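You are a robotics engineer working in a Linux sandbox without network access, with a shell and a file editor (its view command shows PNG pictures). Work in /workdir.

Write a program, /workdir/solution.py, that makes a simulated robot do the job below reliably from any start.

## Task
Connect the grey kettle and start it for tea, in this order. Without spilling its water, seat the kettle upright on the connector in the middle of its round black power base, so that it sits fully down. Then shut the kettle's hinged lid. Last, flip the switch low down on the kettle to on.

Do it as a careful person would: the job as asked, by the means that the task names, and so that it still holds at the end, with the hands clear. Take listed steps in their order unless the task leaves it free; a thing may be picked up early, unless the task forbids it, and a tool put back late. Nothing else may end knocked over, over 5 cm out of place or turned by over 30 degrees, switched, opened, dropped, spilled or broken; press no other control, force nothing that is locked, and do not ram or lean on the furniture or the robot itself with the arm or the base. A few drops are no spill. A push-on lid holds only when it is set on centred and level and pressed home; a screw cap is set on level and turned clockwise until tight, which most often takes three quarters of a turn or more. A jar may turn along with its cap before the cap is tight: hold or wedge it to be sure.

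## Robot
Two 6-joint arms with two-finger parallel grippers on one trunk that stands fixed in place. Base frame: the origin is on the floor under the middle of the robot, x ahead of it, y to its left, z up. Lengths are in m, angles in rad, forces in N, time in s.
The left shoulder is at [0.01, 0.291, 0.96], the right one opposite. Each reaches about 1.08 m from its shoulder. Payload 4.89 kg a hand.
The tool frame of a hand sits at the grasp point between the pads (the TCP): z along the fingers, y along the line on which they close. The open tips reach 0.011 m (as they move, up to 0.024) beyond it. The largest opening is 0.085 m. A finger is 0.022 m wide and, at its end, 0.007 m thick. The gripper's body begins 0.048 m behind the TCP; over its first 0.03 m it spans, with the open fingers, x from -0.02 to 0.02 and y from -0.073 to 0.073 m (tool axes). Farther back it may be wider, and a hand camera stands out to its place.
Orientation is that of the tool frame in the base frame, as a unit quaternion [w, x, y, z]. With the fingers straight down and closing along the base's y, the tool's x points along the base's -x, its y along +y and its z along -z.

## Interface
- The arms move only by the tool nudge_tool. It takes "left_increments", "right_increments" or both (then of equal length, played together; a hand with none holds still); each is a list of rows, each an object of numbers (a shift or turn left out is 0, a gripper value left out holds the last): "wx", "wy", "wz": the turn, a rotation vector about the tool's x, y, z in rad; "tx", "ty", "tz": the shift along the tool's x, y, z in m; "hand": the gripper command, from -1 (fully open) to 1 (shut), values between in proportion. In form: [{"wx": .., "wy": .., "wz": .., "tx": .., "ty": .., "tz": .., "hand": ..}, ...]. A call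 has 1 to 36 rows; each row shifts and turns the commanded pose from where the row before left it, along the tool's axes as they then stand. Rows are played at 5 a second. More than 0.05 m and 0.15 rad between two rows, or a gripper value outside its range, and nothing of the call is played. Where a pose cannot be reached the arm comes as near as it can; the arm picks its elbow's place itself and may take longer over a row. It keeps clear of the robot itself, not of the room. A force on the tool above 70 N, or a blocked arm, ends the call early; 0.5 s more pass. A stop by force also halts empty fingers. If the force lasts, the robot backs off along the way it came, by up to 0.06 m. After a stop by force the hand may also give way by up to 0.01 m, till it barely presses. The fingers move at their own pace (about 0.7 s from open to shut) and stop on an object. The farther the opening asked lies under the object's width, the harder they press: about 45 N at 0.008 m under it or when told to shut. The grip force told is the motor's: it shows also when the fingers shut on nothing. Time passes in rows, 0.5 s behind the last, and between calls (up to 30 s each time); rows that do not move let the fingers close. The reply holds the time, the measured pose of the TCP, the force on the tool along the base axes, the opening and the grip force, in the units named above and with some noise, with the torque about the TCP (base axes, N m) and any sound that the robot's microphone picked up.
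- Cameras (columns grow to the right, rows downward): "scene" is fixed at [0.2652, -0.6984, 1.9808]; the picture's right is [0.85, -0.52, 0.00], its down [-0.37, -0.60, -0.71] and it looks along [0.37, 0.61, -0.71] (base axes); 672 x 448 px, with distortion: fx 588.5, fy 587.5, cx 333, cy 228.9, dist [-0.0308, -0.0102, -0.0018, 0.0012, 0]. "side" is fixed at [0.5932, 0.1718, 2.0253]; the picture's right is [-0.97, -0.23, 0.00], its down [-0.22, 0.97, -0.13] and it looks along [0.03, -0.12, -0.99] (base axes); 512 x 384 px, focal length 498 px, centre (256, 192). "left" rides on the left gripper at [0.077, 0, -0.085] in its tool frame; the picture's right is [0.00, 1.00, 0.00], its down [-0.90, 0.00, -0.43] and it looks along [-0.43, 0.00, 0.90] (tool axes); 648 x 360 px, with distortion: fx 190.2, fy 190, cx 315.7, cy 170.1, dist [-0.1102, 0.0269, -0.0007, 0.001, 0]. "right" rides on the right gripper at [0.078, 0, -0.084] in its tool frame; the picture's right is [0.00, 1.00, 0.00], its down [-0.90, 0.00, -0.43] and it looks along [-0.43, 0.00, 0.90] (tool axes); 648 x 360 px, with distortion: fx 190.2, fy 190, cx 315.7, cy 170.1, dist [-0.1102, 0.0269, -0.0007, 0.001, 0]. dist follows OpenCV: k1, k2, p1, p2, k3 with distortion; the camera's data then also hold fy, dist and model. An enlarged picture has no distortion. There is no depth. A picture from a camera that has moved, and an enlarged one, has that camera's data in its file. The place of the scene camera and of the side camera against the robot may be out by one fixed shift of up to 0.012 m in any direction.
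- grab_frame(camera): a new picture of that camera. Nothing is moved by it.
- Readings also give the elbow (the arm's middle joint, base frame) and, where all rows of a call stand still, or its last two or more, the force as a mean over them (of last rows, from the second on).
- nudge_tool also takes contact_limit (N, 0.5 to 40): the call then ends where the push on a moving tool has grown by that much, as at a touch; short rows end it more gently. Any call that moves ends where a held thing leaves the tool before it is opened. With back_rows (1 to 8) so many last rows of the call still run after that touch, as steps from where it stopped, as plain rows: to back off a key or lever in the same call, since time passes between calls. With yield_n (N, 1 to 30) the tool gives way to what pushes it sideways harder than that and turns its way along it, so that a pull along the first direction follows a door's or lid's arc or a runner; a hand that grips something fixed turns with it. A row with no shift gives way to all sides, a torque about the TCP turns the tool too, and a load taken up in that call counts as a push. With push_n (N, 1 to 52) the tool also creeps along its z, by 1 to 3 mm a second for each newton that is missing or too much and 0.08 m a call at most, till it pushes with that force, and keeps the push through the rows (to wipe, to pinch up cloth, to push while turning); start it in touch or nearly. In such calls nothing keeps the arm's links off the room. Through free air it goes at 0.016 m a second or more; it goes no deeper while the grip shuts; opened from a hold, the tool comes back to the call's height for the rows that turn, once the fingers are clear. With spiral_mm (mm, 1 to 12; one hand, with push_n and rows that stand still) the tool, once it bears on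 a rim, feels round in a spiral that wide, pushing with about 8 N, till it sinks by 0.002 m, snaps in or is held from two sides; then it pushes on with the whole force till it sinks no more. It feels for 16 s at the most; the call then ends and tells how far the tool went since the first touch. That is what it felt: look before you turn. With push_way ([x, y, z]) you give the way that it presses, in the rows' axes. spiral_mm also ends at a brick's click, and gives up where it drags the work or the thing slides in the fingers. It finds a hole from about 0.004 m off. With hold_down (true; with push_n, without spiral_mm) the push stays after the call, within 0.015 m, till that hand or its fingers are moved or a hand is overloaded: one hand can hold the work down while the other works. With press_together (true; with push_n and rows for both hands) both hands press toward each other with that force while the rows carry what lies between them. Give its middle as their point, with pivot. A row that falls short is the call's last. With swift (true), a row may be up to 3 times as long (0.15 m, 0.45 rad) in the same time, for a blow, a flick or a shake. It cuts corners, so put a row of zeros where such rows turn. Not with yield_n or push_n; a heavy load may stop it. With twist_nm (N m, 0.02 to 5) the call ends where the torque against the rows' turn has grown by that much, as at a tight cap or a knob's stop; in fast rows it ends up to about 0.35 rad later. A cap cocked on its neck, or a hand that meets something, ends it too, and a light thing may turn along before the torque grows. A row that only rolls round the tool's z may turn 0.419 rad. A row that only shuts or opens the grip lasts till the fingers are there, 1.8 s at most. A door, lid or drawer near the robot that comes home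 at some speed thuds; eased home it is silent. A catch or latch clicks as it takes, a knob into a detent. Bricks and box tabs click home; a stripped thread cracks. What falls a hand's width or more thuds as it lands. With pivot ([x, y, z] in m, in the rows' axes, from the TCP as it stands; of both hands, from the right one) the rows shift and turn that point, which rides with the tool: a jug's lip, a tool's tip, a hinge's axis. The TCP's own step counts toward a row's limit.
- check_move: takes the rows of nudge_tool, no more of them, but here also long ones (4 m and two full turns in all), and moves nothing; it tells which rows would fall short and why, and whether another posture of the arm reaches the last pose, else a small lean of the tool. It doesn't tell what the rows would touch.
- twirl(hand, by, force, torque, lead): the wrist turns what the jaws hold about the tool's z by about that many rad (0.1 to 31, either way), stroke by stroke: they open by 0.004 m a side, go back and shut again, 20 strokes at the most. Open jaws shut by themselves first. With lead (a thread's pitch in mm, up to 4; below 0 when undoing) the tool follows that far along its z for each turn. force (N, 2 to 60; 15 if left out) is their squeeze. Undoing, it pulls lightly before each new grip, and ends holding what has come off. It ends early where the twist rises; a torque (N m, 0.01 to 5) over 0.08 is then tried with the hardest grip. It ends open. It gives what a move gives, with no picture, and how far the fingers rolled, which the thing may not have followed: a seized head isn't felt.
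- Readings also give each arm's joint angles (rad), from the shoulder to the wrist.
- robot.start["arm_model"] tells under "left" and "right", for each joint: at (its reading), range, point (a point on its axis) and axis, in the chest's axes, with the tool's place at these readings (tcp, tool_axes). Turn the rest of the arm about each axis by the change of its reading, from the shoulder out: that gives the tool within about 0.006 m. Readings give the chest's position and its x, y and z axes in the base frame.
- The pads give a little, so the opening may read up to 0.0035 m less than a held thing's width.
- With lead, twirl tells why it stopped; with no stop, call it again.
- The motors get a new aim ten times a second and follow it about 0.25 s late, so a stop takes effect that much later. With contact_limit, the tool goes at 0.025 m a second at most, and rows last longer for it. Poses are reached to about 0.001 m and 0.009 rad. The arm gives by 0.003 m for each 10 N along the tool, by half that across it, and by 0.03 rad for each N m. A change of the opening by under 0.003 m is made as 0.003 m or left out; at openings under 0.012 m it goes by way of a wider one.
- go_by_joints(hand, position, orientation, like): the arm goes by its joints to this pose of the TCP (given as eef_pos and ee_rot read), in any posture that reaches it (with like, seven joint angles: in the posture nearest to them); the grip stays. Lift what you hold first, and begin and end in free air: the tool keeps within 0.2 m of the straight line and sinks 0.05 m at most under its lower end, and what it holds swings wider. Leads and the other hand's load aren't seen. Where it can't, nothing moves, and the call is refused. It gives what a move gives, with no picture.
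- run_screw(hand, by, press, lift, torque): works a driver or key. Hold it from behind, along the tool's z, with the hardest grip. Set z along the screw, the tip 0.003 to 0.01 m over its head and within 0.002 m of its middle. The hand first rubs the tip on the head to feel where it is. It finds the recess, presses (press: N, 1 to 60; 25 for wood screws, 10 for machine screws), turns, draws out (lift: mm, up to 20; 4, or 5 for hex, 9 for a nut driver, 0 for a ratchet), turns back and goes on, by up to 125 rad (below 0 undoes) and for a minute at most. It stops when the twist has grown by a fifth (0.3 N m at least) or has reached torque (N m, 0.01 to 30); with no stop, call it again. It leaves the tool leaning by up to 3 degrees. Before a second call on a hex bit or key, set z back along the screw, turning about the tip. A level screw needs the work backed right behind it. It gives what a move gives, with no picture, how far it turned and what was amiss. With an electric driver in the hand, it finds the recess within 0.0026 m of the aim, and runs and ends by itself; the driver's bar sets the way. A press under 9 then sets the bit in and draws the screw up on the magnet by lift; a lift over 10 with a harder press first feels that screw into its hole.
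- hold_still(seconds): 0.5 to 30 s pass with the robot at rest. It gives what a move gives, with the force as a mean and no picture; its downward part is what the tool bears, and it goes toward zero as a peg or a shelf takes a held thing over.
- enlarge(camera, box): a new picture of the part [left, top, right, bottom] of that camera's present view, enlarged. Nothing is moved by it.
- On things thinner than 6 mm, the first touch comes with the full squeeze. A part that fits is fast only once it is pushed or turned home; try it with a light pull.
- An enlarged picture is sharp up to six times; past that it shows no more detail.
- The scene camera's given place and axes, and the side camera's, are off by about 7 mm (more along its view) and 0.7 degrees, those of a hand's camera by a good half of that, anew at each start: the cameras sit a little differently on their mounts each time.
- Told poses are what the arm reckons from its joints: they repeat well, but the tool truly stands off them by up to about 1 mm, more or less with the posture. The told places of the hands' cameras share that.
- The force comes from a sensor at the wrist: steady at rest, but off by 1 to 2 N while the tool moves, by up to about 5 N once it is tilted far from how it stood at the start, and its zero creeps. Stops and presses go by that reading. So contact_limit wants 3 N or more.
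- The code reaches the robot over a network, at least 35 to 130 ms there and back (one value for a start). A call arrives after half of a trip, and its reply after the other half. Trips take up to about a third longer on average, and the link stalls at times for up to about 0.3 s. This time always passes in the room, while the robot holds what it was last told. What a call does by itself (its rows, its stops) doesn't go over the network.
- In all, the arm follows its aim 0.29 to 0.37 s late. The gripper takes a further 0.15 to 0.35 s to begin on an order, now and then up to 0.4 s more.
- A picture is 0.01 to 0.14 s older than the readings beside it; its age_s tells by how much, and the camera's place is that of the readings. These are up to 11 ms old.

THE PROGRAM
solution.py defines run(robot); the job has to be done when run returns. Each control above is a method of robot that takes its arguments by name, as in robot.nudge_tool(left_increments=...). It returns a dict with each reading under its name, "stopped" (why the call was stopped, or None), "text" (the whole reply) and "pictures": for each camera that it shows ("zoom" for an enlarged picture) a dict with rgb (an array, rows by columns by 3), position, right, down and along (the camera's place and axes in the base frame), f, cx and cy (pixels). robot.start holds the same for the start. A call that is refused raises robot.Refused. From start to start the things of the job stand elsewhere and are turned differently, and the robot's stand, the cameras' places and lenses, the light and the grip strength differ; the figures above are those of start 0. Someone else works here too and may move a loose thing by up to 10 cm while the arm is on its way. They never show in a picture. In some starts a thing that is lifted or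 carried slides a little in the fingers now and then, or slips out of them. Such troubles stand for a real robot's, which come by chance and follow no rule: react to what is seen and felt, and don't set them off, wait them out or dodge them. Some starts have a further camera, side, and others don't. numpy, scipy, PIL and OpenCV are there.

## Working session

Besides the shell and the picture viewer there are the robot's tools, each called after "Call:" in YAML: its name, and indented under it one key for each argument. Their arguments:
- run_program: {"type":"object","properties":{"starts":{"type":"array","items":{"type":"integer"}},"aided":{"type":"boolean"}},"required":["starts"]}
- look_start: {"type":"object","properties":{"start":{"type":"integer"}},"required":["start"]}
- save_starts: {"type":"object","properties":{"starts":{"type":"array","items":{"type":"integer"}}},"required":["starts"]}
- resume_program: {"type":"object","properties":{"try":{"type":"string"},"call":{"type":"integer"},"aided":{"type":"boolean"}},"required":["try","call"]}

Start 0 reads:
t: 0.0
left_eef_pos: [0.3517, 0.1636, 1.2872]
left_ee_rot: [0.0, 0.0, 1.0, 0.0]
left_contact_force: [0.0, 0.0, 0.0]
left_wrist_torque: [0.0, 0.0, 0.0]
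left_width: 0.0852
left_grip_force: 0.0
left_joint angles: [0.368, -0.227, 0.0, 1.391, 1.164, 1.571, 0.368]
left_elbow: [-0.032, 0.448, 1.374]
right_eef_pos: [0.3635, -0.1357, 1.2871]
right_ee_rot: [0.0, 0.0, 1.0, 0.0]
right_contact_force: [0.0, 0.0, 0.0]
right_wrist_torque: [0.0, 0.0, 0.0]
right_width: 0.0852
right_grip_force: 0.1
right_joint angles: [0.426, -0.162, 0.0, 1.34, 1.18, 1.571, 0.426]
right_elbow: [-0.0049, -0.4419, 1.379]
chest position: [0.0001, 0.0, 0.9601]
chest axes: [[1.0, -0.0002, 0.0], [0.0002, 1.0, 0.0], [0.0, 0.0, 1.0]]
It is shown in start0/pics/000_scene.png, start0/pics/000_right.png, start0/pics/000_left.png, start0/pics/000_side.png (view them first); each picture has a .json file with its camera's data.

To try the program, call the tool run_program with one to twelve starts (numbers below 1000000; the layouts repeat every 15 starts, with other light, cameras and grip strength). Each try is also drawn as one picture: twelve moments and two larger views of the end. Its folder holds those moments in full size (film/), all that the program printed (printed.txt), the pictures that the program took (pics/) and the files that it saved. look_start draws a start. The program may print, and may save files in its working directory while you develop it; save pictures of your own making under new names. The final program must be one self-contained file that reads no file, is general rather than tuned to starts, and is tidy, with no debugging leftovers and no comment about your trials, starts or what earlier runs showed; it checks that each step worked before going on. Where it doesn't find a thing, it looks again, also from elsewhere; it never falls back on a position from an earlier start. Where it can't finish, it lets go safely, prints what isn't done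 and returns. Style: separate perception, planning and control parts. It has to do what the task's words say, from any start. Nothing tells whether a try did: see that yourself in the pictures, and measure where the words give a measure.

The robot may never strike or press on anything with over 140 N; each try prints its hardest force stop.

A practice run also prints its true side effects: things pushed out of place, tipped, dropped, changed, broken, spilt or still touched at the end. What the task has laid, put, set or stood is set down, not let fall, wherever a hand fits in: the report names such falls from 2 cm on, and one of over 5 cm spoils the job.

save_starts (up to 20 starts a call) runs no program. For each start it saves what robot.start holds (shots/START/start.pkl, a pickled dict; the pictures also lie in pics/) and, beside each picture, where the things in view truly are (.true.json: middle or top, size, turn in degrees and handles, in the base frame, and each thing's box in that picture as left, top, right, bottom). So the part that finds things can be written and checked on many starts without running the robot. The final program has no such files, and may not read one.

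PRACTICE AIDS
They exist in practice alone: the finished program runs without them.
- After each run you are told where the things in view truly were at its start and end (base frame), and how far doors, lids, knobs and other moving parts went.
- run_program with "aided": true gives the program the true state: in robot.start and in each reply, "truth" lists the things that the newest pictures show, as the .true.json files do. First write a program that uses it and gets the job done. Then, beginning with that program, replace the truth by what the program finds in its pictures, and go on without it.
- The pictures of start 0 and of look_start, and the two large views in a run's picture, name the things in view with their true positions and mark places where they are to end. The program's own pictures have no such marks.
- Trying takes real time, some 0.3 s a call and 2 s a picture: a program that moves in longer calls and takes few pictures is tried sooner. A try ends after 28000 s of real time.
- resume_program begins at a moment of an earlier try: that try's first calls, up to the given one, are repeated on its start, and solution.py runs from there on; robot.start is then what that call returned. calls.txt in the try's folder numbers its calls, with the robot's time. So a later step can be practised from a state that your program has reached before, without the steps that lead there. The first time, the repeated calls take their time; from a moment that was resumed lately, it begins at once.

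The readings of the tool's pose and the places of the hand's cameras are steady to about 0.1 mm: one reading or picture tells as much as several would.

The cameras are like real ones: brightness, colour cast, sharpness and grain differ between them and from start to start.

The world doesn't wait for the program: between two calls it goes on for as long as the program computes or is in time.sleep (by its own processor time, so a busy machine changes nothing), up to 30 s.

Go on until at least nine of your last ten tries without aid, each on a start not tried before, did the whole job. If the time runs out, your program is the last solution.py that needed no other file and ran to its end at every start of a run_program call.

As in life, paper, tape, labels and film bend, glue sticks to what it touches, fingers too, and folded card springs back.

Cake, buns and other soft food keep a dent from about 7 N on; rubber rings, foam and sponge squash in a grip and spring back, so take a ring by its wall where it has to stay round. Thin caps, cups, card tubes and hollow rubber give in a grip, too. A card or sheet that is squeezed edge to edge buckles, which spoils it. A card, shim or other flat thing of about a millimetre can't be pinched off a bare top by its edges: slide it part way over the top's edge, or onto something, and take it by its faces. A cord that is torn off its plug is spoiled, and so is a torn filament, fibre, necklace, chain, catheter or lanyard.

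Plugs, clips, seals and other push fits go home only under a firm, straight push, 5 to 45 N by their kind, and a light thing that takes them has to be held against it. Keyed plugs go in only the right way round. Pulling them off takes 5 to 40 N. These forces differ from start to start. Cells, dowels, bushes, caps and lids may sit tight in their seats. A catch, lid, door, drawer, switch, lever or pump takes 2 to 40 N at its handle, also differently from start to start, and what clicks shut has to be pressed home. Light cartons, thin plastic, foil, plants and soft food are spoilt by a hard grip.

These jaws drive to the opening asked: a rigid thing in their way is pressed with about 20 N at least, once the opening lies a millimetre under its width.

```bash
cd /workdir; ls -laR . | head -50; cat start0/pics/*.json; nproc; free -g; python3 -c "import cv2, scipy, numpy, sys; print(cv2.__version__, scipy.__version__, numpy.__version__, sys.version)"
```

```text
.:
total 16
drwxr-xr-x  4 agent agent 4096 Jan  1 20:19 .
drwxr-xr-x 22 root  root  4096 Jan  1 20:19 ..
drwxr-xr-x  2 agent agent 4096 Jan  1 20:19 pics
drwxr-xr-x  3 agent agent 4096 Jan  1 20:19 start0

./pics:
total 8
drwxr-xr-x 2 agent agent 4096 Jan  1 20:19 .
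drwxr-xr-x 4 agent agent 4096 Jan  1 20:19 ..

./start0:
total 12
drwxr-xr-x 3 agent agent 4096 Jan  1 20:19 .
drwxr-xr-x 4 agent agent 4096 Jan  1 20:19 ..
drwxr-xr-x 2 agent agent 4096 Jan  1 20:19 pics

./start0/pics:
total 1240
drwxr-xr-x 2 agent agent   4096 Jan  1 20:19 .
drwxr-xr-x 3 agent agent   4096 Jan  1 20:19 ..
-rw-r--r-- 1 agent agent    271 Jan  1  1970 000_left.json
-rw-r--r-- 1 agent agent 261161 Jan  1  1970 000_left.png
-rw-r--r-- 1 agent agent    272 Jan  1  1970 000_right.json
-rw-r--r-- 1 agent agent 321305 Jan  1  1970 000_right.png
-rw-r--r-- 1 agent agent    278 Jan  1  1970 000_scene.json
-rw-r--r-- 1 agent agent 375529 Jan  1  1970 000_scene.png
-rw-r--r-- 1 agent agent    198 Jan  1  1970 000_side.json
-rw-r--r-- 1 agent agent 281612 Jan  1  1970 000_side.png
{"position": [0.2754, 0.1645, 1.3708], "right": [0.0001, 1.0, 0.001], "down": [0.9023, -0.0005, 0.4312], "along": [0.4312, 0.001, -0.9023], "f": 190.2, "cx": 315.7, "cy": 170.1, "fy": 190.0, "dist": [-0.1102, 0.0269, -0.0007, 0.001, 0], "model": "radial", "age_s": 0.022}{"position": [0.2864, -0.1346, 1.3724], "right": [-0.0003, 1.0, 0.001], "down": [0.9023, -0.0002, 0.4313], "along": [0.4313, 0.001, -0.9023], "f": 190.2, "cx": 315.7, "cy": 170.1, "fy": 190.0, "dist": [-0.1102, 0.0269, -0.0007, 0.001, 0], "model": "radial", "age_s": 0.03}{"position": [0.2652, -0.6984, 1.9808], "right": [0.855, -0.5186, 0.0], "down": [-0.3658, -0.6031, -0.7088], "along": [0.3676, 0.6061, -0.7054], "f": 588.5, "cx": 333.0, "cy": 228.9, "fy": 587.5, "dist": [-0.0308, -0.0102, -0.0018, 0.0012, 0], "model": "radial", "age_s": 0.102}{"position": [0.5932, 0.1718, 2.0253], "right": [-0.9743, -0.2254, 0.0], "down": [-0.2235, 0.9663, -0.1277], "along": [0.0288, -0.1245, -0.9918], "f": 497.7, "cx": 256.0, "cy": 192.0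, "age_s": 0.07}2
               total        used        free      shared  buff/cache   available
Mem:               3           0           3           0           0           3
Swap:              0           0           0
4.12.0 1.16.1 2.3.5 3.13.15 (main, Aug  5 2026, 12:25:43) [GCC 15.3.0]
```

View /workdir/start0/pics/000_scene.png

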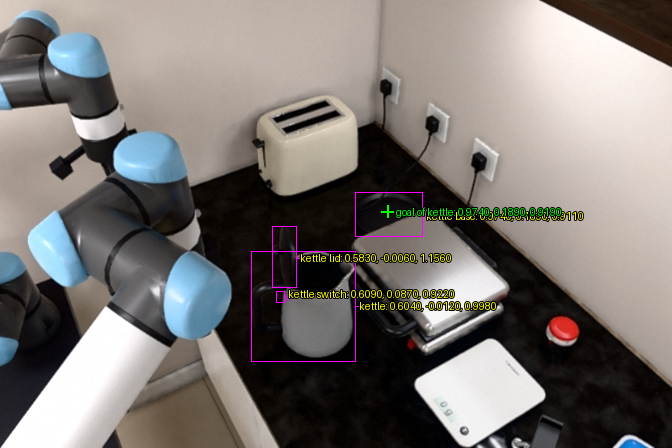

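View /workdir/start0/pics/000_right.png

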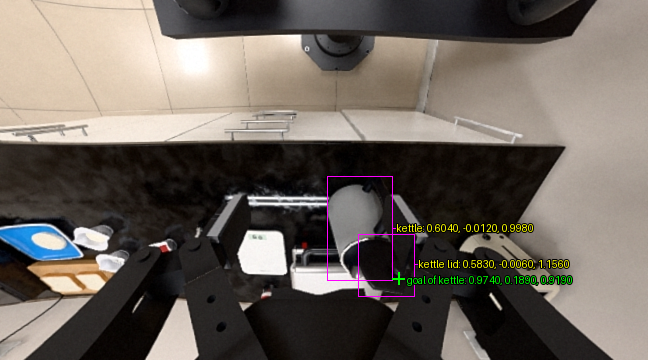

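View /workdir/start0/pics/000_left.png

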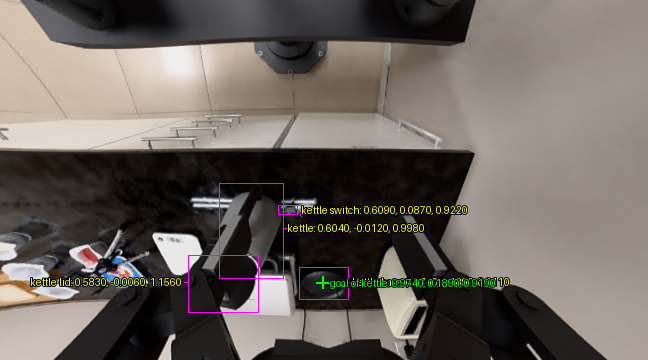

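View /workdir/start0/pics/000_side.png

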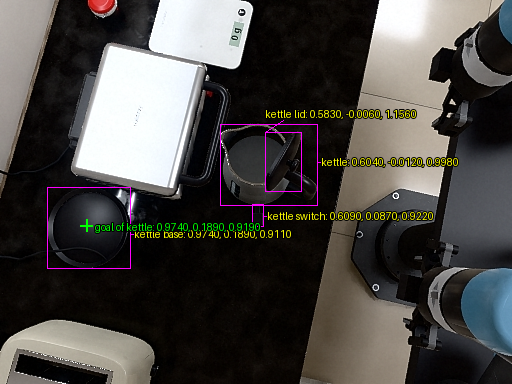

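Call:
save_starts:
  starts: [0,1,2,3,4,5,6,7,8,9,10,11,12,13,14,15,16,17,18,19]

```text
shots/0: start.pkl, pics/000_scene.true.json, pics/000_right.true.json, pics/000_left.true.json, pics/000_side.true.json
shots/1: start.pkl, pics/000_scene.true.json, pics/000_right.true.json, pics/000_left.true.json, pics/000_side.true.json
shots/2: start.pkl, pics/000_scene.true.json, pics/000_right.true.json, pics/000_left.true.json, pics/000_side.true.json
shots/3: start.pkl, pics/000_scene.true.json, pics/000_right.true.json, pics/000_left.true.json, pics/000_side.true.json
shots/4: start.pkl, pics/000_scene.true.json, pics/000_right.true.json, pics/000_left.true.json, pics/000_side.true.json
shots/5: start.pkl, pics/000_scene.true.json, pics/000_right.true.json, pics/000_left.true.json, pics/000_side.true.json
shots/6: start.pkl, pics/000_scene.true.json, pics/000_right.true.json, pics/000_left.true.json, pics/000_side.true.json
shots/7: start.pkl, pics/000_scene.true.json, pics/000_right.true.json, pics/000_left.true.json, pics/000_side.true.json
shots/8: start.pkl, pics/000_scene.true.json, pics/000_right.true.json, pics/000_left.true.json, pics/000_side.true.json
shots/9: start.pkl, pics/000_scene.true.json, pics/000_right.true.json, pics/000_left.true.json, pics/000_side.true.json
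shots/10: start.pkl, pics/000_scene.true.json, pics/000_right.true.json, pics/000_left.true.json, pics/000_side.true.json
shots/11: start.pkl, pics/000_scene.true.json, pics/000_right.true.json, pics/000_left.true.json, pics/000_side.true.json
shots/12: start.pkl, pics/000_scene.true.json, pics/000_right.true.json, pics/000_left.true.json, pics/000_side.true.json
shots/13: start.pkl, pics/000_scene.true.json, pics/000_right.true.json, pics/000_left.true.json, pics/000_side.true.json
shots/14: start.pkl, pics/000_scene.true.json, pics/000_right.true.json, pics/000_left.true.json, pics/000_side.true.json
shots/15: start.pkl, pics/000_scene.true.json, pics/000_right.true.json, pics/000_left.true.json, pics/000_side.true.json
shots/16: start.pkl, pics/000_scene.true.json, pics/000_right.true.json, pics/000_left.true.json, pics/000_side.true.json
shots/17: start.pkl, pics/000_scene.true.json, pics/000_right.true.json, pics/000_left.true.json, pics/000_side.true.json
shots/18: start.pkl, pics/000_scene.true.json, pics/000_right.true.json, pics/000_left.true.json, pics/000_side.true.json
shots/19: start.pkl, pics/000_scene.true.json, pics/000_right.true.json, pics/000_left.true.json, pics/000_side.true.json
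```

```bash
cd /workdir; ls shots/0/pics shots/1/pics; cat shots/0/pics/000_scene.true.json; echo; cat shots/1/pics/000_scene.true.json; echo; python3 -c "
import pickle
s=pickle.load(open('shots/0/start.pkl','rb'))
for k,v in s.items():
    if k=='pictures':
        for c,p in v.items(): print(c,{a:(b.shape if a=='rgb' else b) for a,b in p.items()})
    else: print(k,':',repr(v))
"
```

```text
shots/0/pics:
000_left.json
000_left.png
000_left.true.json
000_right.json
000_right.png
000_right.true.json
000_scene.json
000_scene.png
000_scene.true.json
000_side.json
000_side.png
000_side.true.json

shots/1/pics:
000_left.json
000_left.png
000_left.true.json
000_right.json
000_right.png
000_right.true.json
000_scene.json
000_scene.png
000_scene.true.json
000_side.json
000_side.png
000_side.true.json
{"time_s": 0.0, "things": [{"name": "kettle", "centre": [0.604, -0.012, 0.998], "size": [0.219, 0.156, 0.196], "yaw": 163.0, "tilt": 0, "foot_top_z": [0.9, 1.096], "handles": [[0.515, 0.016, 1.013]], "box": [251, 251, 355, 361]}, {"name": "kettle base", "centre": [0.974, 0.189, 0.911], "size": [0.179, 0.179, 0.023], "yaw": 50.0, "tilt": 0, "foot_top_z": [0.9, 0.923], "box": [355, 192, 422, 236]}, {"name": "kettle lid", "centre": [0.583, -0.006, 1.156], "handles": [[0.563, 0.001, 1.176]], "moves": "turns", "axis": [-0.29, -0.96, 0.0], "pivot": [0.575, -0.003, 1.099], "now": 82.0, "shut_open": [0.0, 82.0], "box": [272, 226, 296, 287]}, {"name": "kettle switch", "centre": [0.609, 0.087, 0.922], "handles": [[0.608, 0.092, 0.926]], "moves": "turns", "axis": [-0.98, -0.22, 0.0], "pivot": [0.618, 0.049, 0.922], "now": 0.0, "shut_open": [0.0, 14.0], "box": [276, 291, 284, 302]}]}
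{"time_s": 0.0, "things": [{"name": "kettle", "centre": [0.494, 0.09, 0.998], "size": [0.219, 0.156, 0.196], "yaw": 8.0, "tilt": 0, "foot_top_z": [0.9, 1.096], "handles": [[0.587, 0.103, 1.013]], "box": [185, 218, 318, 341]}, {"name": "kettle base", "centre": [0.987, 0.232, 0.911], "size": [0.179, 0.179, 0.023], "yaw": -108.0, "tilt": 0, "foot_top_z": [0.9, 0.923], "box": [467, 208, 559, 287]}, {"name": "kettle lid", "centre": [0.516, 0.094, 1.156], "handles": [[0.537, 0.096, 1.176]], "moves": "turns", "axis": [-0.14, 0.99, 0.0], "pivot": [0.524, 0.094, 1.099], "now": 82.0, "shut_open": [0.0, 82.0], "box": [252, 185, 280, 259]}, {"name": "kettle switch", "centre": [0.531, -0.002, 0.922], "handles": [[0.534, -0.006, 0.926]], "moves": "turns", "axis": [0.79, 0.61, 0.0], "pivot": [0.507, 0.029, 0.922], "now": 0.0, "shut_open": [0.0, 14.0], "box": [266, 327, 288, 352]}]}
stopped : None
text : 't: 0.0\nleft_eef_pos: [0.3517, 0.1636, 1.2872]\nleft_ee_rot: [0.0, 0.0, 1.0, 0.0]\nleft_contact_force: [0.0, 0.0, 0.0]\nleft_wrist_torque: [0.0, 0.0, 0.0]\nleft_width: 0.0852\nleft_grip_force: 0.0\nleft_joint angles: [0.368, -0.227, 0.0, 1.391, 1.164, 1.571, 0.368]\nleft_elbow: [-0.032, 0.448, 1.374]\nright_eef_pos: [0.3635, -0.1357, 1.2871]\nright_ee_rot: [0.0, 0.0, 1.0, 0.0]\nright_contact_force: [0.0, 0.0, 0.0]\nright_wrist_torque: [0.0, 0.0, 0.0]\nright_width: 0.0852\nright_grip_force: 0.1\nright_joint angles: [0.426, -0.162, 0.0, 1.34, 1.18, 1.571, 0.426]\nright_elbow: [-0.0049, -0.4419, 1.379]\nchest position: [0.0001, 0.0, 0.9601]\nchest axes: [[1.0, -0.0002, 0.0], [0.0002, 1.0, 0.0], [0.0, 0.0, 1.0]]'
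t : 0.0
left_eef_pos : [0.3517, 0.1636, 1.2872]
left_ee_rot : [0.0, 0.0, 1.0, 0.0]
left_contact_force : [0.0, 0.0, 0.0]
left_wrist_torque : [0.0, 0.0, 0.0]
left_width : 0.0852
left_grip_force : 0.0
left_joint angles : [0.368, -0.227, 0.0, 1.391, 1.164, 1.571, 0.368]
left_elbow : [-0.032, 0.448, 1.374]
right_eef_pos : [0.3635, -0.1357, 1.2871]
right_ee_rot : [0.0, 0.0, 1.0, 0.0]
right_contact_force : [0.0, 0.0, 0.0]
right_wrist_torque : [0.0, 0.0, 0.0]
right_width : 0.0852
right_grip_force : 0.1
right_joint angles : [0.426, -0.162, 0.0, 1.34, 1.18, 1.571, 0.426]
right_elbow : [-0.0049, -0.4419, 1.379]
chest position : [0.0001, 0.0, 0.9601]
chest axes : [[1.0, -0.0002, 0.0], [0.0002, 1.0, 0.0], [0.0, 0.0, 1.0]]
scene {'position': array([ 0.2652, -0.6984,  1.9808]), 'right': array([ 0.855 , -0.5186,  0.    ]), 'down': array([-0.3658, -0.6031, -0.7088]), 'along': array([ 0.3676,  0.6061, -0.7054]), 'f': 588.5, 'cx': 333.0, 'cy': 228.9, 'fy': 587.5, 'dist': array([-0.0308, -0.0102, -0.0018,  0.0012,  0.    ]), 'model': 'radial', 'age_s': 0.102, 'rgb': (448, 672, 3)}
right {'position': array([ 0.2864, -0.1346,  1.3724]), 'right': array([-3.e-04,  1.e+00,  1.e-03]), 'down': array([ 9.023e-01, -2.000e-04,  4.313e-01]), 'along': array([ 0.4313,  0.001 , -0.9023]), 'f': 190.2, 'cx': 315.7, 'cy': 170.1, 'fy': 190.0, 'dist': array([-0.1102,  0.0269, -0.0007,  0.001 ,  0.    ]), 'model': 'radial', 'age_s': 0.03, 'rgb': (360, 648, 3)}
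left {'position': array([0.2754, 0.1645, 1.3708]), 'right': array([1.e-04, 1.e+00, 1.e-03]), 'down': array([ 9.023e-01, -5.000e-04,  4.312e-01]), 'along': array([ 0.4312,  0.001 , -0.9023]), 'f': 190.2, 'cx': 315.7, 'cy': 170.1, 'fy': 190.0, 'dist': array([-0.1102,  0.0269, -0.0007,  0.001 ,  0.    ]), 'model': 'radial', 'age_s': 0.022, 'rgb': (360, 648, 3)}
side {'position': array([0.5932, 0.1718, 2.0253]), 'right': array([-0.9743, -0.2254,  0.    ]), 'down': array([-0.2235,  0.9663, -0.1277]), 'along': array([ 0.0288, -0.1245, -0.9918]), 'f': 497.7, 'cx': 256.0, 'cy': 192.0, 'age_s': 0.07, 'rgb': (384, 512, 3)}
arm_model : {'left': {'at': [0.36879, -0.22672, 0.0, 1.39068, 1.16448, 1.5708, 0.36844], 'range': [[-2.96706, 2.96706], [-1.65806, 1.95477], [0.0, 0.0], [0.03491, 2.86234], [-1.15192, 4.76475], [-2.96706, 2.96706], [-3.05433, 3.05433]], 'point': [[0.06, 0.42, 0.0], [0.0102, 0.2913, 0.0], [0.0102, 0.2913, 0.0], [-0.0316, 0.4479, 0.4141], [0.3042, 0.3181, 0.5692], [0.2584, 0.1997, 0.5692], [0.3517, 0.1636, 0.4693]], 'axis': [[0.0, 0.0, -1.0], [0.3605, 0.9327, 0.0], [0.0, 0.0, 0.0], [0.3605, 0.9327, 0.0], [-0.3605, -0.9327, 0.0], [0.9327, -0.3605, 0.0004], [-0.0004, 0.0002, 1.0]], 'slides': [False, False, False, False, False, False, False], 'tcp': [0.3518, 0.1636, 0.3272], 'tool_axes': [[-1.0, 0.0005, -0.0004], [0.0005, 1.0, -0.0002], [0.0004, -0.0002, -1.0]]}, 'right': {'at': [0.42499, -0.16197, 0.0, 1.34076, 1.17914, 1.57097, 0.42499], 'range': [[-2.96706, 2.96706], [-1.65806, 1.95477], [0.0, 0.0], [0.03491, 2.86234], [-1.15192, 4.76475], [-2.96706, 2.96706], [-3.05433, 3.05433]], 'point': [[0.06, -0.42, 0.0], [0.0031, -0.2943, 0.0], [0.0031, -0.2943, 0.0], [-0.0053, -0.4419, 0.4194], [0.3247, -0.2925, 0.5692], [0.2723, -0.1768, 0.5692], [0.3635, -0.1356, 0.4692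]], 'axis': [[0.0, 0.0, 1.0], [-0.4124, 0.911, 0.0], [0.0, 0.0, 0.0], [-0.4124, 0.911, 0.0], [0.4124, -0.911, 0.0], [-0.911, -0.4124, -0.0002], [0.0003, 0.0, -1.0]], 'slides': [False, False, False, False, False, False, False], 'tcp': [0.3635, -0.1356, 0.3272], 'tool_axes': [[-1.0, 0.0, -0.0003], [0.0, 1.0, 0.0], [0.0003, 0.0, -1.0]]}}
```

```bash
cd /workdir; cat > summ.py <<'E'
import pickle, json, numpy as np, glob, os, sys
for i in range(20):
    s=pickle.load(open(f'shots/{i}/start.pkl','rb'))
    T={}
    for f in glob.glob(f'shots/{i}/pics/*.true.json'):
        for t in json.load(open(f))['things']: T.setdefault(t['name'],t)
    k,b,l,w=[T.get(n) for n in('kettle','kettle base','kettle lid','kettle switch')]
    print(i,list(s['pictures']), 'L',s['left_eef_pos'],'R',s['right_eef_pos'],'chest',s['chest position'], 'scene',s['pictures']['scene']['position'],s['pictures']['scene']['along'], 'side', s['pictures'].get('side',{}).get('position'))
    print('   K',k and {a:k[a] for a in k if a not in('box','name')})
    print('   B',b and {a:b[a] for a in b if a not in('box','name')})
    print('   L',l and {a:l[a] for a in l if a not in('box','name','moves')})
    print('   S',w and {a:w[a] for a in w if a not in('box','name','moves')})
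    print('   other',[n for n in T if not n.startswith('kettle')])
E
python3 summ.py
```

```text
0 ['scene', 'right', 'left', 'side'] L [0.3517, 0.1636, 1.2872] R [0.3635, -0.1357, 1.2871] chest [0.0001, 0.0, 0.9601] scene [ 0.2652 -0.6984  1.9808] [ 0.3676  0.6061 -0.7054] side [0.5932 0.1718 2.0253]
   K {'centre': [0.604, -0.012, 0.998], 'size': [0.219, 0.156, 0.196], 'yaw': 163.0, 'tilt': 0, 'foot_top_z': [0.9, 1.096], 'handles': [[0.515, 0.016, 1.013]]}
   B {'centre': [0.974, 0.189, 0.911], 'size': [0.179, 0.179, 0.023], 'yaw': 50.0, 'tilt': 0, 'foot_top_z': [0.9, 0.923]}
   L {'centre': [0.583, -0.006, 1.156], 'handles': [[0.563, 0.001, 1.176]], 'axis': [-0.29, -0.96, 0.0], 'pivot': [0.575, -0.003, 1.099], 'now': 82.0, 'shut_open': [0.0, 82.0]}
   S {'centre': [0.609, 0.087, 0.922], 'handles': [[0.608, 0.092, 0.926]], 'axis': [-0.98, -0.22, 0.0], 'pivot': [0.618, 0.049, 0.922], 'now': 0.0, 'shut_open': [0.0, 14.0]}
   other []
1 ['scene', 'right', 'left', 'side'] L [0.3497, 0.1683, 1.3236] R [0.3769, -0.0937, 1.2876] chest [0.0001, -0.0, 0.9597] scene [ 0.6414 -0.4433  1.9101] [-0.0237  0.584  -0.8114] side [ 0.6302 -1.1662  2.251 ]
   K {'centre': [0.494, 0.09, 0.998], 'size': [0.219, 0.156, 0.196], 'yaw': 8.0, 'tilt': 0, 'foot_top_z': [0.9, 1.096], 'handles': [[0.587, 0.103, 1.013]]}
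   B {'centre': [0.987, 0.232, 0.911], 'size': [0.179, 0.179, 0.023], 'yaw': -108.0, 'tilt': 0, 'foot_top_z': [0.9, 0.923]}
   L {'centre': [0.516, 0.094, 1.156], 'handles': [[0.537, 0.096, 1.176]], 'axis': [-0.14, 0.99, 0.0], 'pivot': [0.524, 0.094, 1.099], 'now': 82.0, 'shut_open': [0.0, 82.0]}
   S {'centre': [0.531, -0.002, 0.922], 'handles': [[0.534, -0.006, 0.926]], 'axis': [0.79, 0.61, 0.0], 'pivot': [0.507, 0.029, 0.922], 'now': 0.0, 'shut_open': [0.0, 14.0]}
   other []
2 ['scene', 'right', 'left', 'side'] L [0.3483, 0.322, 1.3119] R [0.3857, -0.0427, 1.2866] chest [-0.0, -0.0001, 0.9599] scene [ 0.7609 -0.5524  1.7013] [-0.1271  0.7852 -0.6061] side [ 0.8188 -0.9899  2.3307]
   K {'centre': [0.579, 0.176, 0.998], 'size': [0.219, 0.156, 0.196], 'yaw': -19.0, 'tilt': 0, 'foot_top_z': [0.9, 1.096], 'handles': [[0.667, 0.146, 1.013]]}
   B {'centre': [0.925, 0.19, 0.911], 'size': [0.179, 0.179, 0.023], 'yaw': 64.0, 'tilt': 0, 'foot_top_z': [0.9, 0.923]}
   L {'centre': [0.6, 0.17, 1.156], 'handles': [[0.619, 0.162, 1.176]], 'axis': [0.33, 0.94, 0.0], 'pivot': [0.607, 0.167, 1.099], 'now': 82.0, 'shut_open': [0.0, 82.0]}
   S {'centre': [0.569, 0.077, 0.922], 'handles': [[0.57, 0.072, 0.926]], 'axis': [0.98, 0.18, 0.0], 'pivot': [0.562, 0.116, 0.922], 'now': 0.0, 'shut_open': [0.0, 14.0]}
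   other []
3 ['scene', 'right', 'left', 'side'] L [0.3217, 0.2166, 1.321] R [0.3834, -0.0594, 1.2872] chest [0.0001, 0.0001, 0.9598] scene [ 0.8177 -0.2907  1.8291] [-0.3596  0.5265 -0.7704] side [ 0.7524 -0.9799  2.2737]
   K {'centre': [0.513, 0.128, 0.998], 'size': [0.219, 0.156, 0.196], 'yaw': -25.0, 'tilt': 0, 'foot_top_z': [0.9, 1.096], 'handles': [[0.598, 0.088, 1.013]]}
   B {'centre': [0.769, 0.212, 0.911], 'size': [0.179, 0.179, 0.023], 'yaw': -96.0, 'tilt': 0, 'foot_top_z': [0.9, 0.923]}
   L {'centre': [0.534, 0.119, 1.156], 'handles': [[0.552, 0.109, 1.176]], 'axis': [0.42, 0.91, 0.0], 'pivot': [0.541, 0.115, 1.099], 'now': 82.0, 'shut_open': [0.0, 82.0]}
   S {'centre': [0.494, 0.03, 0.922], 'handles': [[0.495, 0.025, 0.926]], 'axis': [1.0, 0.08, 0.0], 'pivot': [0.491, 0.069, 0.922], 'now': 0.0, 'shut_open': [0.0, 14.0]}
   other []
4 ['scene', 'right', 'left', 'side'] L [0.3918, 0.2672, 1.2874] R [0.3799, -0.0784, 1.2872] chest [0.0, 0.0001, 0.9601] scene [ 0.3253 -1.698   2.3081] [ 0.1278  0.8385 -0.5298] side [0.7365 0.2272 2.0805]
   K {'centre': [0.482, 0.145, 0.998], 'size': [0.219, 0.156, 0.196], 'yaw': -53.0, 'tilt': 0, 'foot_top_z': [0.9, 1.096], 'handles': [[0.539, 0.07, 1.013]]}
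   B {'centre': [0.935, 0.232, 0.911], 'size': [0.179, 0.179, 0.023], 'yaw': 69.0, 'tilt': 0, 'foot_top_z': [0.9, 0.923]}
   L {'centre': [0.496, 0.128, 1.156], 'handles': [[0.508, 0.111, 1.176]], 'axis': [0.8, 0.6, 0.0], 'pivot': [0.5, 0.121, 1.099], 'now': 82.0, 'shut_open': [0.0, 82.0]}
   S {'centre': [0.42, 0.067, 0.922], 'handles': [[0.418, 0.063, 0.926]], 'axis': [0.92, -0.39, 0.0], 'pivot': [0.435, 0.103, 0.922], 'now': 0.0, 'shut_open': [0.0, 14.0]}
   other []
5 ['scene', 'right', 'left', 'side'] L [0.3758, 0.2897, 1.3346] R [0.3772, -0.0896, 1.3116] chest [0.0001, 0.0001, 0.9602] scene [ 0.6089 -0.4311  1.827 ] [-0.0964  0.6618 -0.7435] side [ 0.6508 -1.2211  2.0456]
   K {'centre': [0.438, 0.077, 0.998], 'size': [0.219, 0.156, 0.196], 'yaw': 120.0, 'tilt': 0, 'foot_top_z': [0.9, 1.096], 'handles': [[0.391, 0.158, 1.013]]}
   B {'centre': [0.87, 0.305, 0.911], 'size': [0.179, 0.179, 0.023], 'yaw': -180.0, 'tilt': 0, 'foot_top_z': [0.9, 0.923]}
   L {'centre': [0.427, 0.096, 1.156], 'handles': [[0.417, 0.114, 1.176]], 'axis': [-0.86, -0.5, 0.0], 'pivot': [0.423, 0.103, 1.099], 'now': 82.0, 'shut_open': [0.0, 82.0]}
   S {'centre': [0.51, 0.147, 0.922], 'handles': [[0.512, 0.151, 0.926]], 'axis': [-0.87, 0.5, 0.0], 'pivot': [0.49, 0.113, 0.922], 'now': 0.0, 'shut_open': [0.0, 14.0]}
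   other []
6 ['scene', 'right', 'left', 'side'] L [0.3556, 0.1552, 1.2867] R [0.369, -0.1202, 1.3358] chest [0.0, 0.0, 0.96] scene [ 0.727  -0.4232  1.8534] [-0.2265  0.565  -0.7934] side [ 0.3807 -1.2718  1.9985]
   K {'centre': [0.489, 0.04, 0.998], 'size': [0.219, 0.156, 0.196], 'yaw': -38.0, 'tilt': 0, 'foot_top_z': [0.9, 1.096], 'handles': [[0.563, -0.018, 1.013]]}
   B {'centre': [0.867, 0.251, 0.911], 'size': [0.179, 0.179, 0.023], 'yaw': -116.0, 'tilt': 0, 'foot_top_z': [0.9, 0.923]}
   L {'centre': [0.506, 0.027, 1.156], 'handles': [[0.523, 0.013, 1.176]], 'axis': [0.61, 0.79, 0.0], 'pivot': [0.513, 0.021, 1.099], 'now': 82.0, 'shut_open': [0.0, 82.0]}
   S {'centre': [0.449, -0.051, 0.922], 'handles': [[0.448, -0.056, 0.926]], 'axis': [0.99, -0.14, 0.0], 'pivot': [0.454, -0.013, 0.922], 'now': 0.0, 'shut_open': [0.0, 14.0]}
   other []
7 ['scene', 'right', 'left', 'side'] L [0.3469, 0.1747, 1.2871] R [0.3714, -0.1121, 1.3323] chest [0.0, -0.0, 0.9599] scene [ 0.7008 -0.4594  1.9081] [-0.1723  0.5866 -0.7913] side [0.5832 0.4152 2.0673]
   K {'centre': [0.475, 0.04, 0.998], 'size': [0.219, 0.156, 0.196], 'yaw': -86.0, 'tilt': 0, 'foot_top_z': [0.9, 1.096], 'handles': [[0.481, -0.054, 1.013]]}
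   B {'centre': [0.95, 0.255, 0.911], 'size': [0.179, 0.179, 0.023], 'yaw': 96.0, 'tilt': 0, 'foot_top_z': [0.9, 0.923]}
   L {'centre': [0.477, 0.018, 1.156], 'handles': [[0.478, -0.003, 1.176]], 'axis': [1.0, 0.06, 0.0], 'pivot': [0.477, 0.01, 1.099], 'now': 82.0, 'shut_open': [0.0, 82.0]}
   S {'centre': [0.38, 0.009, 0.922], 'handles': [[0.376, 0.007, 0.926]], 'axis': [0.55, -0.83, 0.0], 'pivot': [0.413, 0.031, 0.922], 'now': 0.0, 'shut_open': [0.0, 14.0]}
   other []
8 ['scene', 'right', 'left', 'side'] L [0.3551, 0.1569, 1.3184] R [0.3687, -0.1214, 1.2866] chest [-0.0001, -0.0001, 0.96] scene [ 0.8757 -0.5753  1.7635] [-0.2248  0.7039 -0.6738] side [0.8    0.1966 2.0643]
   K {'centre': [0.558, -0.051, 0.998], 'size': [0.219, 0.156, 0.196], 'yaw': 130.0, 'tilt': 0, 'foot_top_z': [0.9, 1.096], 'handles': [[0.498, 0.021, 1.013]]}
   B {'centre': [1.004, 0.243, 0.911], 'size': [0.179, 0.179, 0.023], 'yaw': -36.0, 'tilt': 0, 'foot_top_z': [0.9, 0.923]}
   L {'centre': [0.543, -0.034, 1.156], 'handles': [[0.53, -0.018, 1.176]], 'axis': [-0.77, -0.64, 0.0], 'pivot': [0.539, -0.028, 1.099], 'now': 82.0, 'shut_open': [0.0, 82.0]}
   S {'centre': [0.617, 0.029, 0.922], 'handles': [[0.618, 0.034, 0.926]], 'axis': [-0.94, 0.35, 0.0], 'pivot': [0.603, -0.007, 0.922], 'now': 0.0, 'shut_open': [0.0, 14.0]}
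   other []
9 ['scene', 'right', 'left', 'side'] L [0.367, 0.3005, 1.313] R [0.3832, -0.0603, 1.308] chest [0.0, 0.0001, 0.96] scene [ 0.7423 -0.3884  1.7668] [-0.2152  0.6638 -0.7162] side [ 0.4334 -0.8836  2.3216]
   K {'centre': [0.577, 0.149, 0.998], 'size': [0.219, 0.156, 0.196], 'yaw': 97.0, 'tilt': 0, 'foot_top_z': [0.9, 1.096], 'handles': [[0.567, 0.242, 1.013]]}
   B {'centre': [0.84, 0.261, 0.911], 'size': [0.179, 0.179, 0.023], 'yaw': 4.0, 'tilt': 0, 'foot_top_z': [0.9, 0.923]}
   L {'centre': [0.574, 0.171, 1.156], 'handles': [[0.573, 0.192, 1.176]], 'axis': [-0.99, -0.11, 0.0], 'pivot': [0.574, 0.179, 1.099], 'now': 82.0, 'shut_open': [0.0, 82.0]}
   S {'centre': [0.671, 0.184, 0.922], 'handles': [[0.675, 0.187, 0.926]], 'axis': [-0.59, 0.81, 0.0], 'pivot': [0.639, 0.161, 0.922], 'now': 0.0, 'shut_open': [0.0, 14.0]}
   other []
10 ['scene', 'right', 'left', 'side'] L [0.3382, 0.1902, 1.3377] R [0.3844, -0.0511, 1.2873] chest [0.0001, -0.0001, 0.96] scene [ 0.7207 -0.5432  1.7052] [-0.0786  0.7869 -0.612 ] side [ 0.7384 -1.129   2.1732]
   K {'centre': [0.59, 0.108, 0.998], 'size': [0.219, 0.156, 0.196], 'yaw': 110.0, 'tilt': 0, 'foot_top_z': [0.9, 1.096], 'handles': [[0.558, 0.196, 1.013]]}
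   B {'centre': [0.969, 0.219, 0.911], 'size': [0.179, 0.179, 0.023], 'yaw': 83.0, 'tilt': 0, 'foot_top_z': [0.9, 0.923]}
   L {'centre': [0.582, 0.129, 1.156], 'handles': [[0.576, 0.149, 1.176]], 'axis': [-0.94, -0.34, 0.0], 'pivot': [0.58, 0.137, 1.099], 'now': 82.0, 'shut_open': [0.0, 82.0]}
   S {'centre': [0.673, 0.164, 0.922], 'handles': [[0.676, 0.168, 0.926]], 'axis': [-0.76, 0.65, 0.0], 'pivot': [0.648, 0.134, 0.922], 'now': 0.0, 'shut_open': [0.0, 14.0]}
   other []
11 ['scene', 'right', 'left', 'side'] L [0.3273, 0.2083, 1.3487] R [0.3799, -0.0798, 1.2874] chest [0.0001, 0.0, 0.9601] scene [0.9687 0.425  1.7849] [-0.545  -0.3621 -0.7562] side [ 0.3156 -1.0288  2.2232]
   K {'centre': [0.484, 0.008, 0.998], 'size': [0.219, 0.156, 0.196], 'yaw': 179.0, 'tilt': 0, 'foot_top_z': [0.9, 1.096], 'handles': [[0.39, 0.01, 1.013]]}
   B {'centre': [0.74, 0.217, 0.911], 'size': [0.179, 0.179, 0.023], 'yaw': -94.0, 'tilt': 0, 'foot_top_z': [0.9, 0.923]}
   L {'centre': [0.462, 0.007, 1.156], 'handles': [[0.441, 0.008, 1.176]], 'axis': [-0.02, -1.0, 0.0], 'pivot': [0.454, 0.008, 1.099], 'now': 82.0, 'shut_open': [0.0, 82.0]}
   S {'centre': [0.462, 0.105, 0.922], 'handles': [[0.459, 0.109, 0.926]], 'axis': [-0.88, -0.48, 0.0], 'pivot': [0.48, 0.07, 0.922], 'now': 0.0, 'shut_open': [0.0, 14.0]}
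   other []
12 ['scene', 'right', 'left', 'side'] L [0.3836, 0.2781, 1.2871] R [0.3836, -0.0519, 1.3216] chest [0.0001, 0.0, 0.96] scene [ 0.6574 -0.424   1.8642] [ 0.0276  0.6571 -0.7533] side [0.2677 0.4472 1.8796]
   K {'centre': [0.62, 0.19, 0.998], 'size': [0.219, 0.156, 0.196], 'yaw': -7.0, 'tilt': 0, 'foot_top_z': [0.9, 1.096], 'handles': [[0.713, 0.179, 1.013]]}
   B {'centre': [1.05, 0.24, 0.911], 'size': [0.179, 0.179, 0.023], 'yaw': -67.0, 'tilt': 0, 'foot_top_z': [0.9, 0.923]}
   L {'centre': [0.642, 0.188, 1.156], 'handles': [[0.663, 0.185, 1.176]], 'axis': [0.12, 0.99, 0.0], 'pivot': [0.65, 0.187, 1.099], 'now': 82.0, 'shut_open': [0.0, 82.0]}
   S {'centre': [0.633, 0.092, 0.922], 'handles': [[0.635, 0.087, 0.926]], 'axis': [0.92, 0.39, 0.0], 'pivot': [0.617, 0.128, 0.922], 'now': 0.0, 'shut_open': [0.0, 14.0]}
   other []
13 ['scene', 'right', 'left', 'side'] L [0.373, 0.1064, 1.2866] R [0.3649, -0.1307, 1.2864] chest [0.0001, -0.0001, 0.9599] scene [ 0.5158 -0.5171  1.8251] [ 0.0953  0.6392 -0.7631] side [0.3735 0.1124 2.0085]
   K {'centre': [0.529, -0.048, 0.998], 'size': [0.219, 0.156, 0.196], 'yaw': 61.0, 'tilt': 0, 'foot_top_z': [0.9, 1.096], 'handles': [[0.574, 0.034, 1.013]]}
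   B {'centre': [0.925, 0.19, 0.911], 'size': [0.179, 0.179, 0.023], 'yaw': 66.0, 'tilt': 0, 'foot_top_z': [0.9, 0.923]}
   L {'centre': [0.539, -0.028, 1.156], 'handles': [[0.55, -0.01, 1.176]], 'axis': [-0.88, 0.48, 0.0], 'pivot': [0.544, -0.021, 1.099], 'now': 82.0, 'shut_open': [0.0, 82.0]}
   S {'centre': [0.625, -0.073, 0.922], 'handles': [[0.63, -0.073, 0.926]], 'axis': [-0.02, 1.0, 0.0], 'pivot': [0.586, -0.074, 0.922], 'now': 0.0, 'shut_open': [0.0, 14.0]}
   other []
14 ['scene', 'right', 'left', 'side'] L [0.4177, 0.3748, 1.2876] R [0.3845, -0.0505, 1.2874] chest [0.0001, -0.0001, 0.9598] scene [ 0.8108 -0.5028  1.7301] [-0.2182  0.7396 -0.6367] side [0.8971 0.3775 1.9846]
   K {'centre': [0.552, 0.118, 0.998], 'size': [0.219, 0.156, 0.196], 'yaw': -121.0, 'tilt': 0, 'foot_top_z': [0.9, 1.096], 'handles': [[0.504, 0.038, 1.013]]}
   B {'centre': [0.91, 0.262, 0.911], 'size': [0.179, 0.179, 0.023], 'yaw': 6.0, 'tilt': 0, 'foot_top_z': [0.9, 0.923]}
   L {'centre': [0.541, 0.099, 1.156], 'handles': [[0.53, 0.081, 1.176]], 'axis': [0.86, -0.51, 0.0], 'pivot': [0.536, 0.092, 1.099], 'now': 82.0, 'shut_open': [0.0, 82.0]}
   S {'centre': [0.457, 0.147, 0.922], 'handles': [[0.452, 0.147, 0.926]], 'axis': [-0.02, -1.0, 0.0], 'pivot': [0.496, 0.146, 0.922], 'now': 0.0, 'shut_open': [0.0, 14.0]}
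   other []
15 ['scene', 'right', 'left', 'side'] L [0.3402, 0.1865, 1.341] R [0.3647, -0.1319, 1.287] chest [-0.0001, -0.0, 0.9599] scene [-0.2529 -1.4644  2.2458] [ 0.3935  0.7511 -0.5301] side [ 0.8358 -0.4165  1.8736]
   K {'centre': [0.604, -0.012, 0.998], 'size': [0.219, 0.156, 0.196], 'yaw': 163.0, 'tilt': 0, 'foot_top_z': [0.9, 1.096], 'handles': [[0.515, 0.016, 1.013]]}
   B {'centre': [0.974, 0.189, 0.911], 'size': [0.179, 0.179, 0.023], 'yaw': 50.0, 'tilt': 0, 'foot_top_z': [0.9, 0.923]}
   L {'centre': [0.583, -0.006, 1.156], 'handles': [[0.563, 0.001, 1.176]], 'axis': [-0.29, -0.96, 0.0], 'pivot': [0.575, -0.003, 1.099], 'now': 82.0, 'shut_open': [0.0, 82.0]}
   S {'centre': [0.609, 0.087, 0.922], 'handles': [[0.608, 0.092, 0.926]], 'axis': [-0.98, -0.22, 0.0], 'pivot': [0.618, 0.049, 0.922], 'now': 0.0, 'shut_open': [0.0, 14.0]}
   other []
16 ['scene', 'right', 'left', 'side'] L [0.3973, 0.2588, 1.2872] R [0.3804, -0.0749, 1.2872] chest [0.0, 0.0001, 0.9601] scene [ 0.8092 -0.4513  1.8797] [-0.1754  0.6266 -0.7593] side [ 0.4617 -1.3222  1.9962]
   K {'centre': [0.494, 0.09, 0.998], 'size': [0.219, 0.156, 0.196], 'yaw': 8.0, 'tilt': 0, 'foot_top_z': [0.9, 1.096], 'handles': [[0.587, 0.103, 1.013]]}
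   B {'centre': [0.987, 0.232, 0.911], 'size': [0.179, 0.179, 0.023], 'yaw': -108.0, 'tilt': 0, 'foot_top_z': [0.9, 0.923]}
   L {'centre': [0.516, 0.094, 1.156], 'handles': [[0.537, 0.096, 1.176]], 'axis': [-0.14, 0.99, 0.0], 'pivot': [0.524, 0.094, 1.099], 'now': 82.0, 'shut_open': [0.0, 82.0]}
   S {'centre': [0.531, -0.002, 0.922], 'handles': [[0.534, -0.006, 0.926]], 'axis': [0.79, 0.61, 0.0], 'pivot': [0.507, 0.029, 0.922], 'now': 0.0, 'shut_open': [0.0, 14.0]}
   other []
17 ['scene', 'right', 'left', 'side'] L [0.324, 0.2135, 1.3197] R [0.3871, -0.0244, 1.2877] chest [0.0002, -0.0, 0.9599] scene [ 0.5188 -0.4141  1.8304] [ 0.2175  0.6184 -0.7552] side [ 0.3476 -1.0415  2.2391]
   K {'centre': [0.579, 0.176, 0.998], 'size': [0.219, 0.156, 0.196], 'yaw': -19.0, 'tilt': 0, 'foot_top_z': [0.9, 1.096], 'handles': [[0.667, 0.146, 1.013]]}
   B {'centre': [0.925, 0.19, 0.911], 'size': [0.179, 0.179, 0.023], 'yaw': 64.0, 'tilt': 0, 'foot_top_z': [0.9, 0.923]}
   L {'centre': [0.6, 0.17, 1.156], 'handles': [[0.619, 0.162, 1.176]], 'axis': [0.33, 0.94, 0.0], 'pivot': [0.607, 0.167, 1.099], 'now': 82.0, 'shut_open': [0.0, 82.0]}
   S {'centre': [0.569, 0.077, 0.922], 'handles': [[0.57, 0.072, 0.926]], 'axis': [0.98, 0.18, 0.0], 'pivot': [0.562, 0.116, 0.922], 'now': 0.0, 'shut_open': [0.0, 14.0]}
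   other []
18 ['scene', 'right', 'left', 'side'] L [0.3172, 0.2241, 1.358] R [0.3755, -0.0979, 1.2869] chest [-0.0001, 0.0001, 0.96] scene [ 0.5314 -0.5936  1.6092] [-0.0624  0.8514 -0.5207] side [ 0.5187 -1.2265  2.0113]
   K {'centre': [0.514, 0.128, 0.998], 'size': [0.219, 0.156, 0.196], 'yaw': -25.0, 'tilt': 0, 'foot_top_z': [0.9, 1.096], 'handles': [[0.598, 0.088, 1.013]]}
   B {'centre': [0.769, 0.212, 0.911], 'size': [0.179, 0.179, 0.023], 'yaw': -96.0, 'tilt': 0, 'foot_top_z': [0.9, 0.923]}
   L {'centre': [0.534, 0.119, 1.156], 'handles': [[0.552, 0.109, 1.176]], 'axis': [0.42, 0.91, 0.0], 'pivot': [0.541, 0.115, 1.099], 'now': 82.0, 'shut_open': [0.0, 82.0]}
   S {'centre': [0.494, 0.03, 0.922], 'handles': [[0.495, 0.025, 0.926]], 'axis': [1.0, 0.08, 0.0], 'pivot': [0.491, 0.069, 0.922], 'now': 0.0, 'shut_open': [0.0, 14.0]}
   other []
19 ['scene', 'right', 'left', 'side'] L [0.3251, 0.2124, 1.3342] R [0.3841, -0.0528, 1.3438] chest [0.0001, -0.0001, 0.9599] scene [ 0.5819 -0.4389  1.8854] [ 0.0529  0.6267 -0.7775] side [0.4495 0.3153 2.0641]
   K {'centre': [0.482, 0.145, 0.998], 'size': [0.219, 0.156, 0.196], 'yaw': -53.0, 'tilt': 0, 'foot_top_z': [0.9, 1.096], 'handles': [[0.539, 0.07, 1.013]]}
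   B {'centre': [0.935, 0.232, 0.911], 'size': [0.179, 0.179, 0.023], 'yaw': 69.0, 'tilt': 0, 'foot_top_z': [0.9, 0.923]}
   L {'centre': [0.496, 0.128, 1.156], 'handles': [[0.508, 0.111, 1.176]], 'axis': [0.8, 0.6, 0.0], 'pivot': [0.5, 0.121, 1.099], 'now': 82.0, 'shut_open': [0.0, 82.0]}
   S {'centre': [0.42, 0.067, 0.922], 'handles': [[0.418, 0.063, 0.926]], 'axis': [0.92, -0.39, 0.0], 'pivot': [0.435, 0.103, 0.922], 'now': 0.0, 'shut_open': [0.0, 14.0]}
   other []
```

```bash
cd /workdir; mkdir -p view; cat > mont.py <<'E'
import cv2, numpy as np, sys
def mont(files,cols,out,size=None,labels=None):
    ims=[cv2.imread(f) if isinstance(f,str) else f for f in files]
    if size is None: size=(ims[0].shape[1],ims[0].shape[0])
    ims=[cv2.resize(i,size,interpolation=cv2.INTER_AREA if i.shape[1]>size[0] else cv2.INTER_CUBIC) for i in ims]
    for k,i in enumerate(ims):
        cv2.putText(i,str(labels[k] if labels else k),(5,20),0,0.7,(0,255,255),2)
    while len(ims)%cols: ims.append(np.zeros_like(ims[0]))
    cv2.imwrite(out,np.vstack([np.hstack(ims[r:r+cols]) for r in range(0,len(ims),cols)]))
E
python3 -c "
from mont import mont
mont([f'shots/{i}/pics/000_scene.png' for i in range(0,9)],3,'view/a.png')
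mont([f'shots/{i}/pics/000_scene.png' for i in range(9,18)],3,'view/b.png',labels=range(9,18))
mont([f'shots/{i}/pics/000_side.png' for i in range(0,12)],4,'view/c.png')
"
```

```text
(no output)
```

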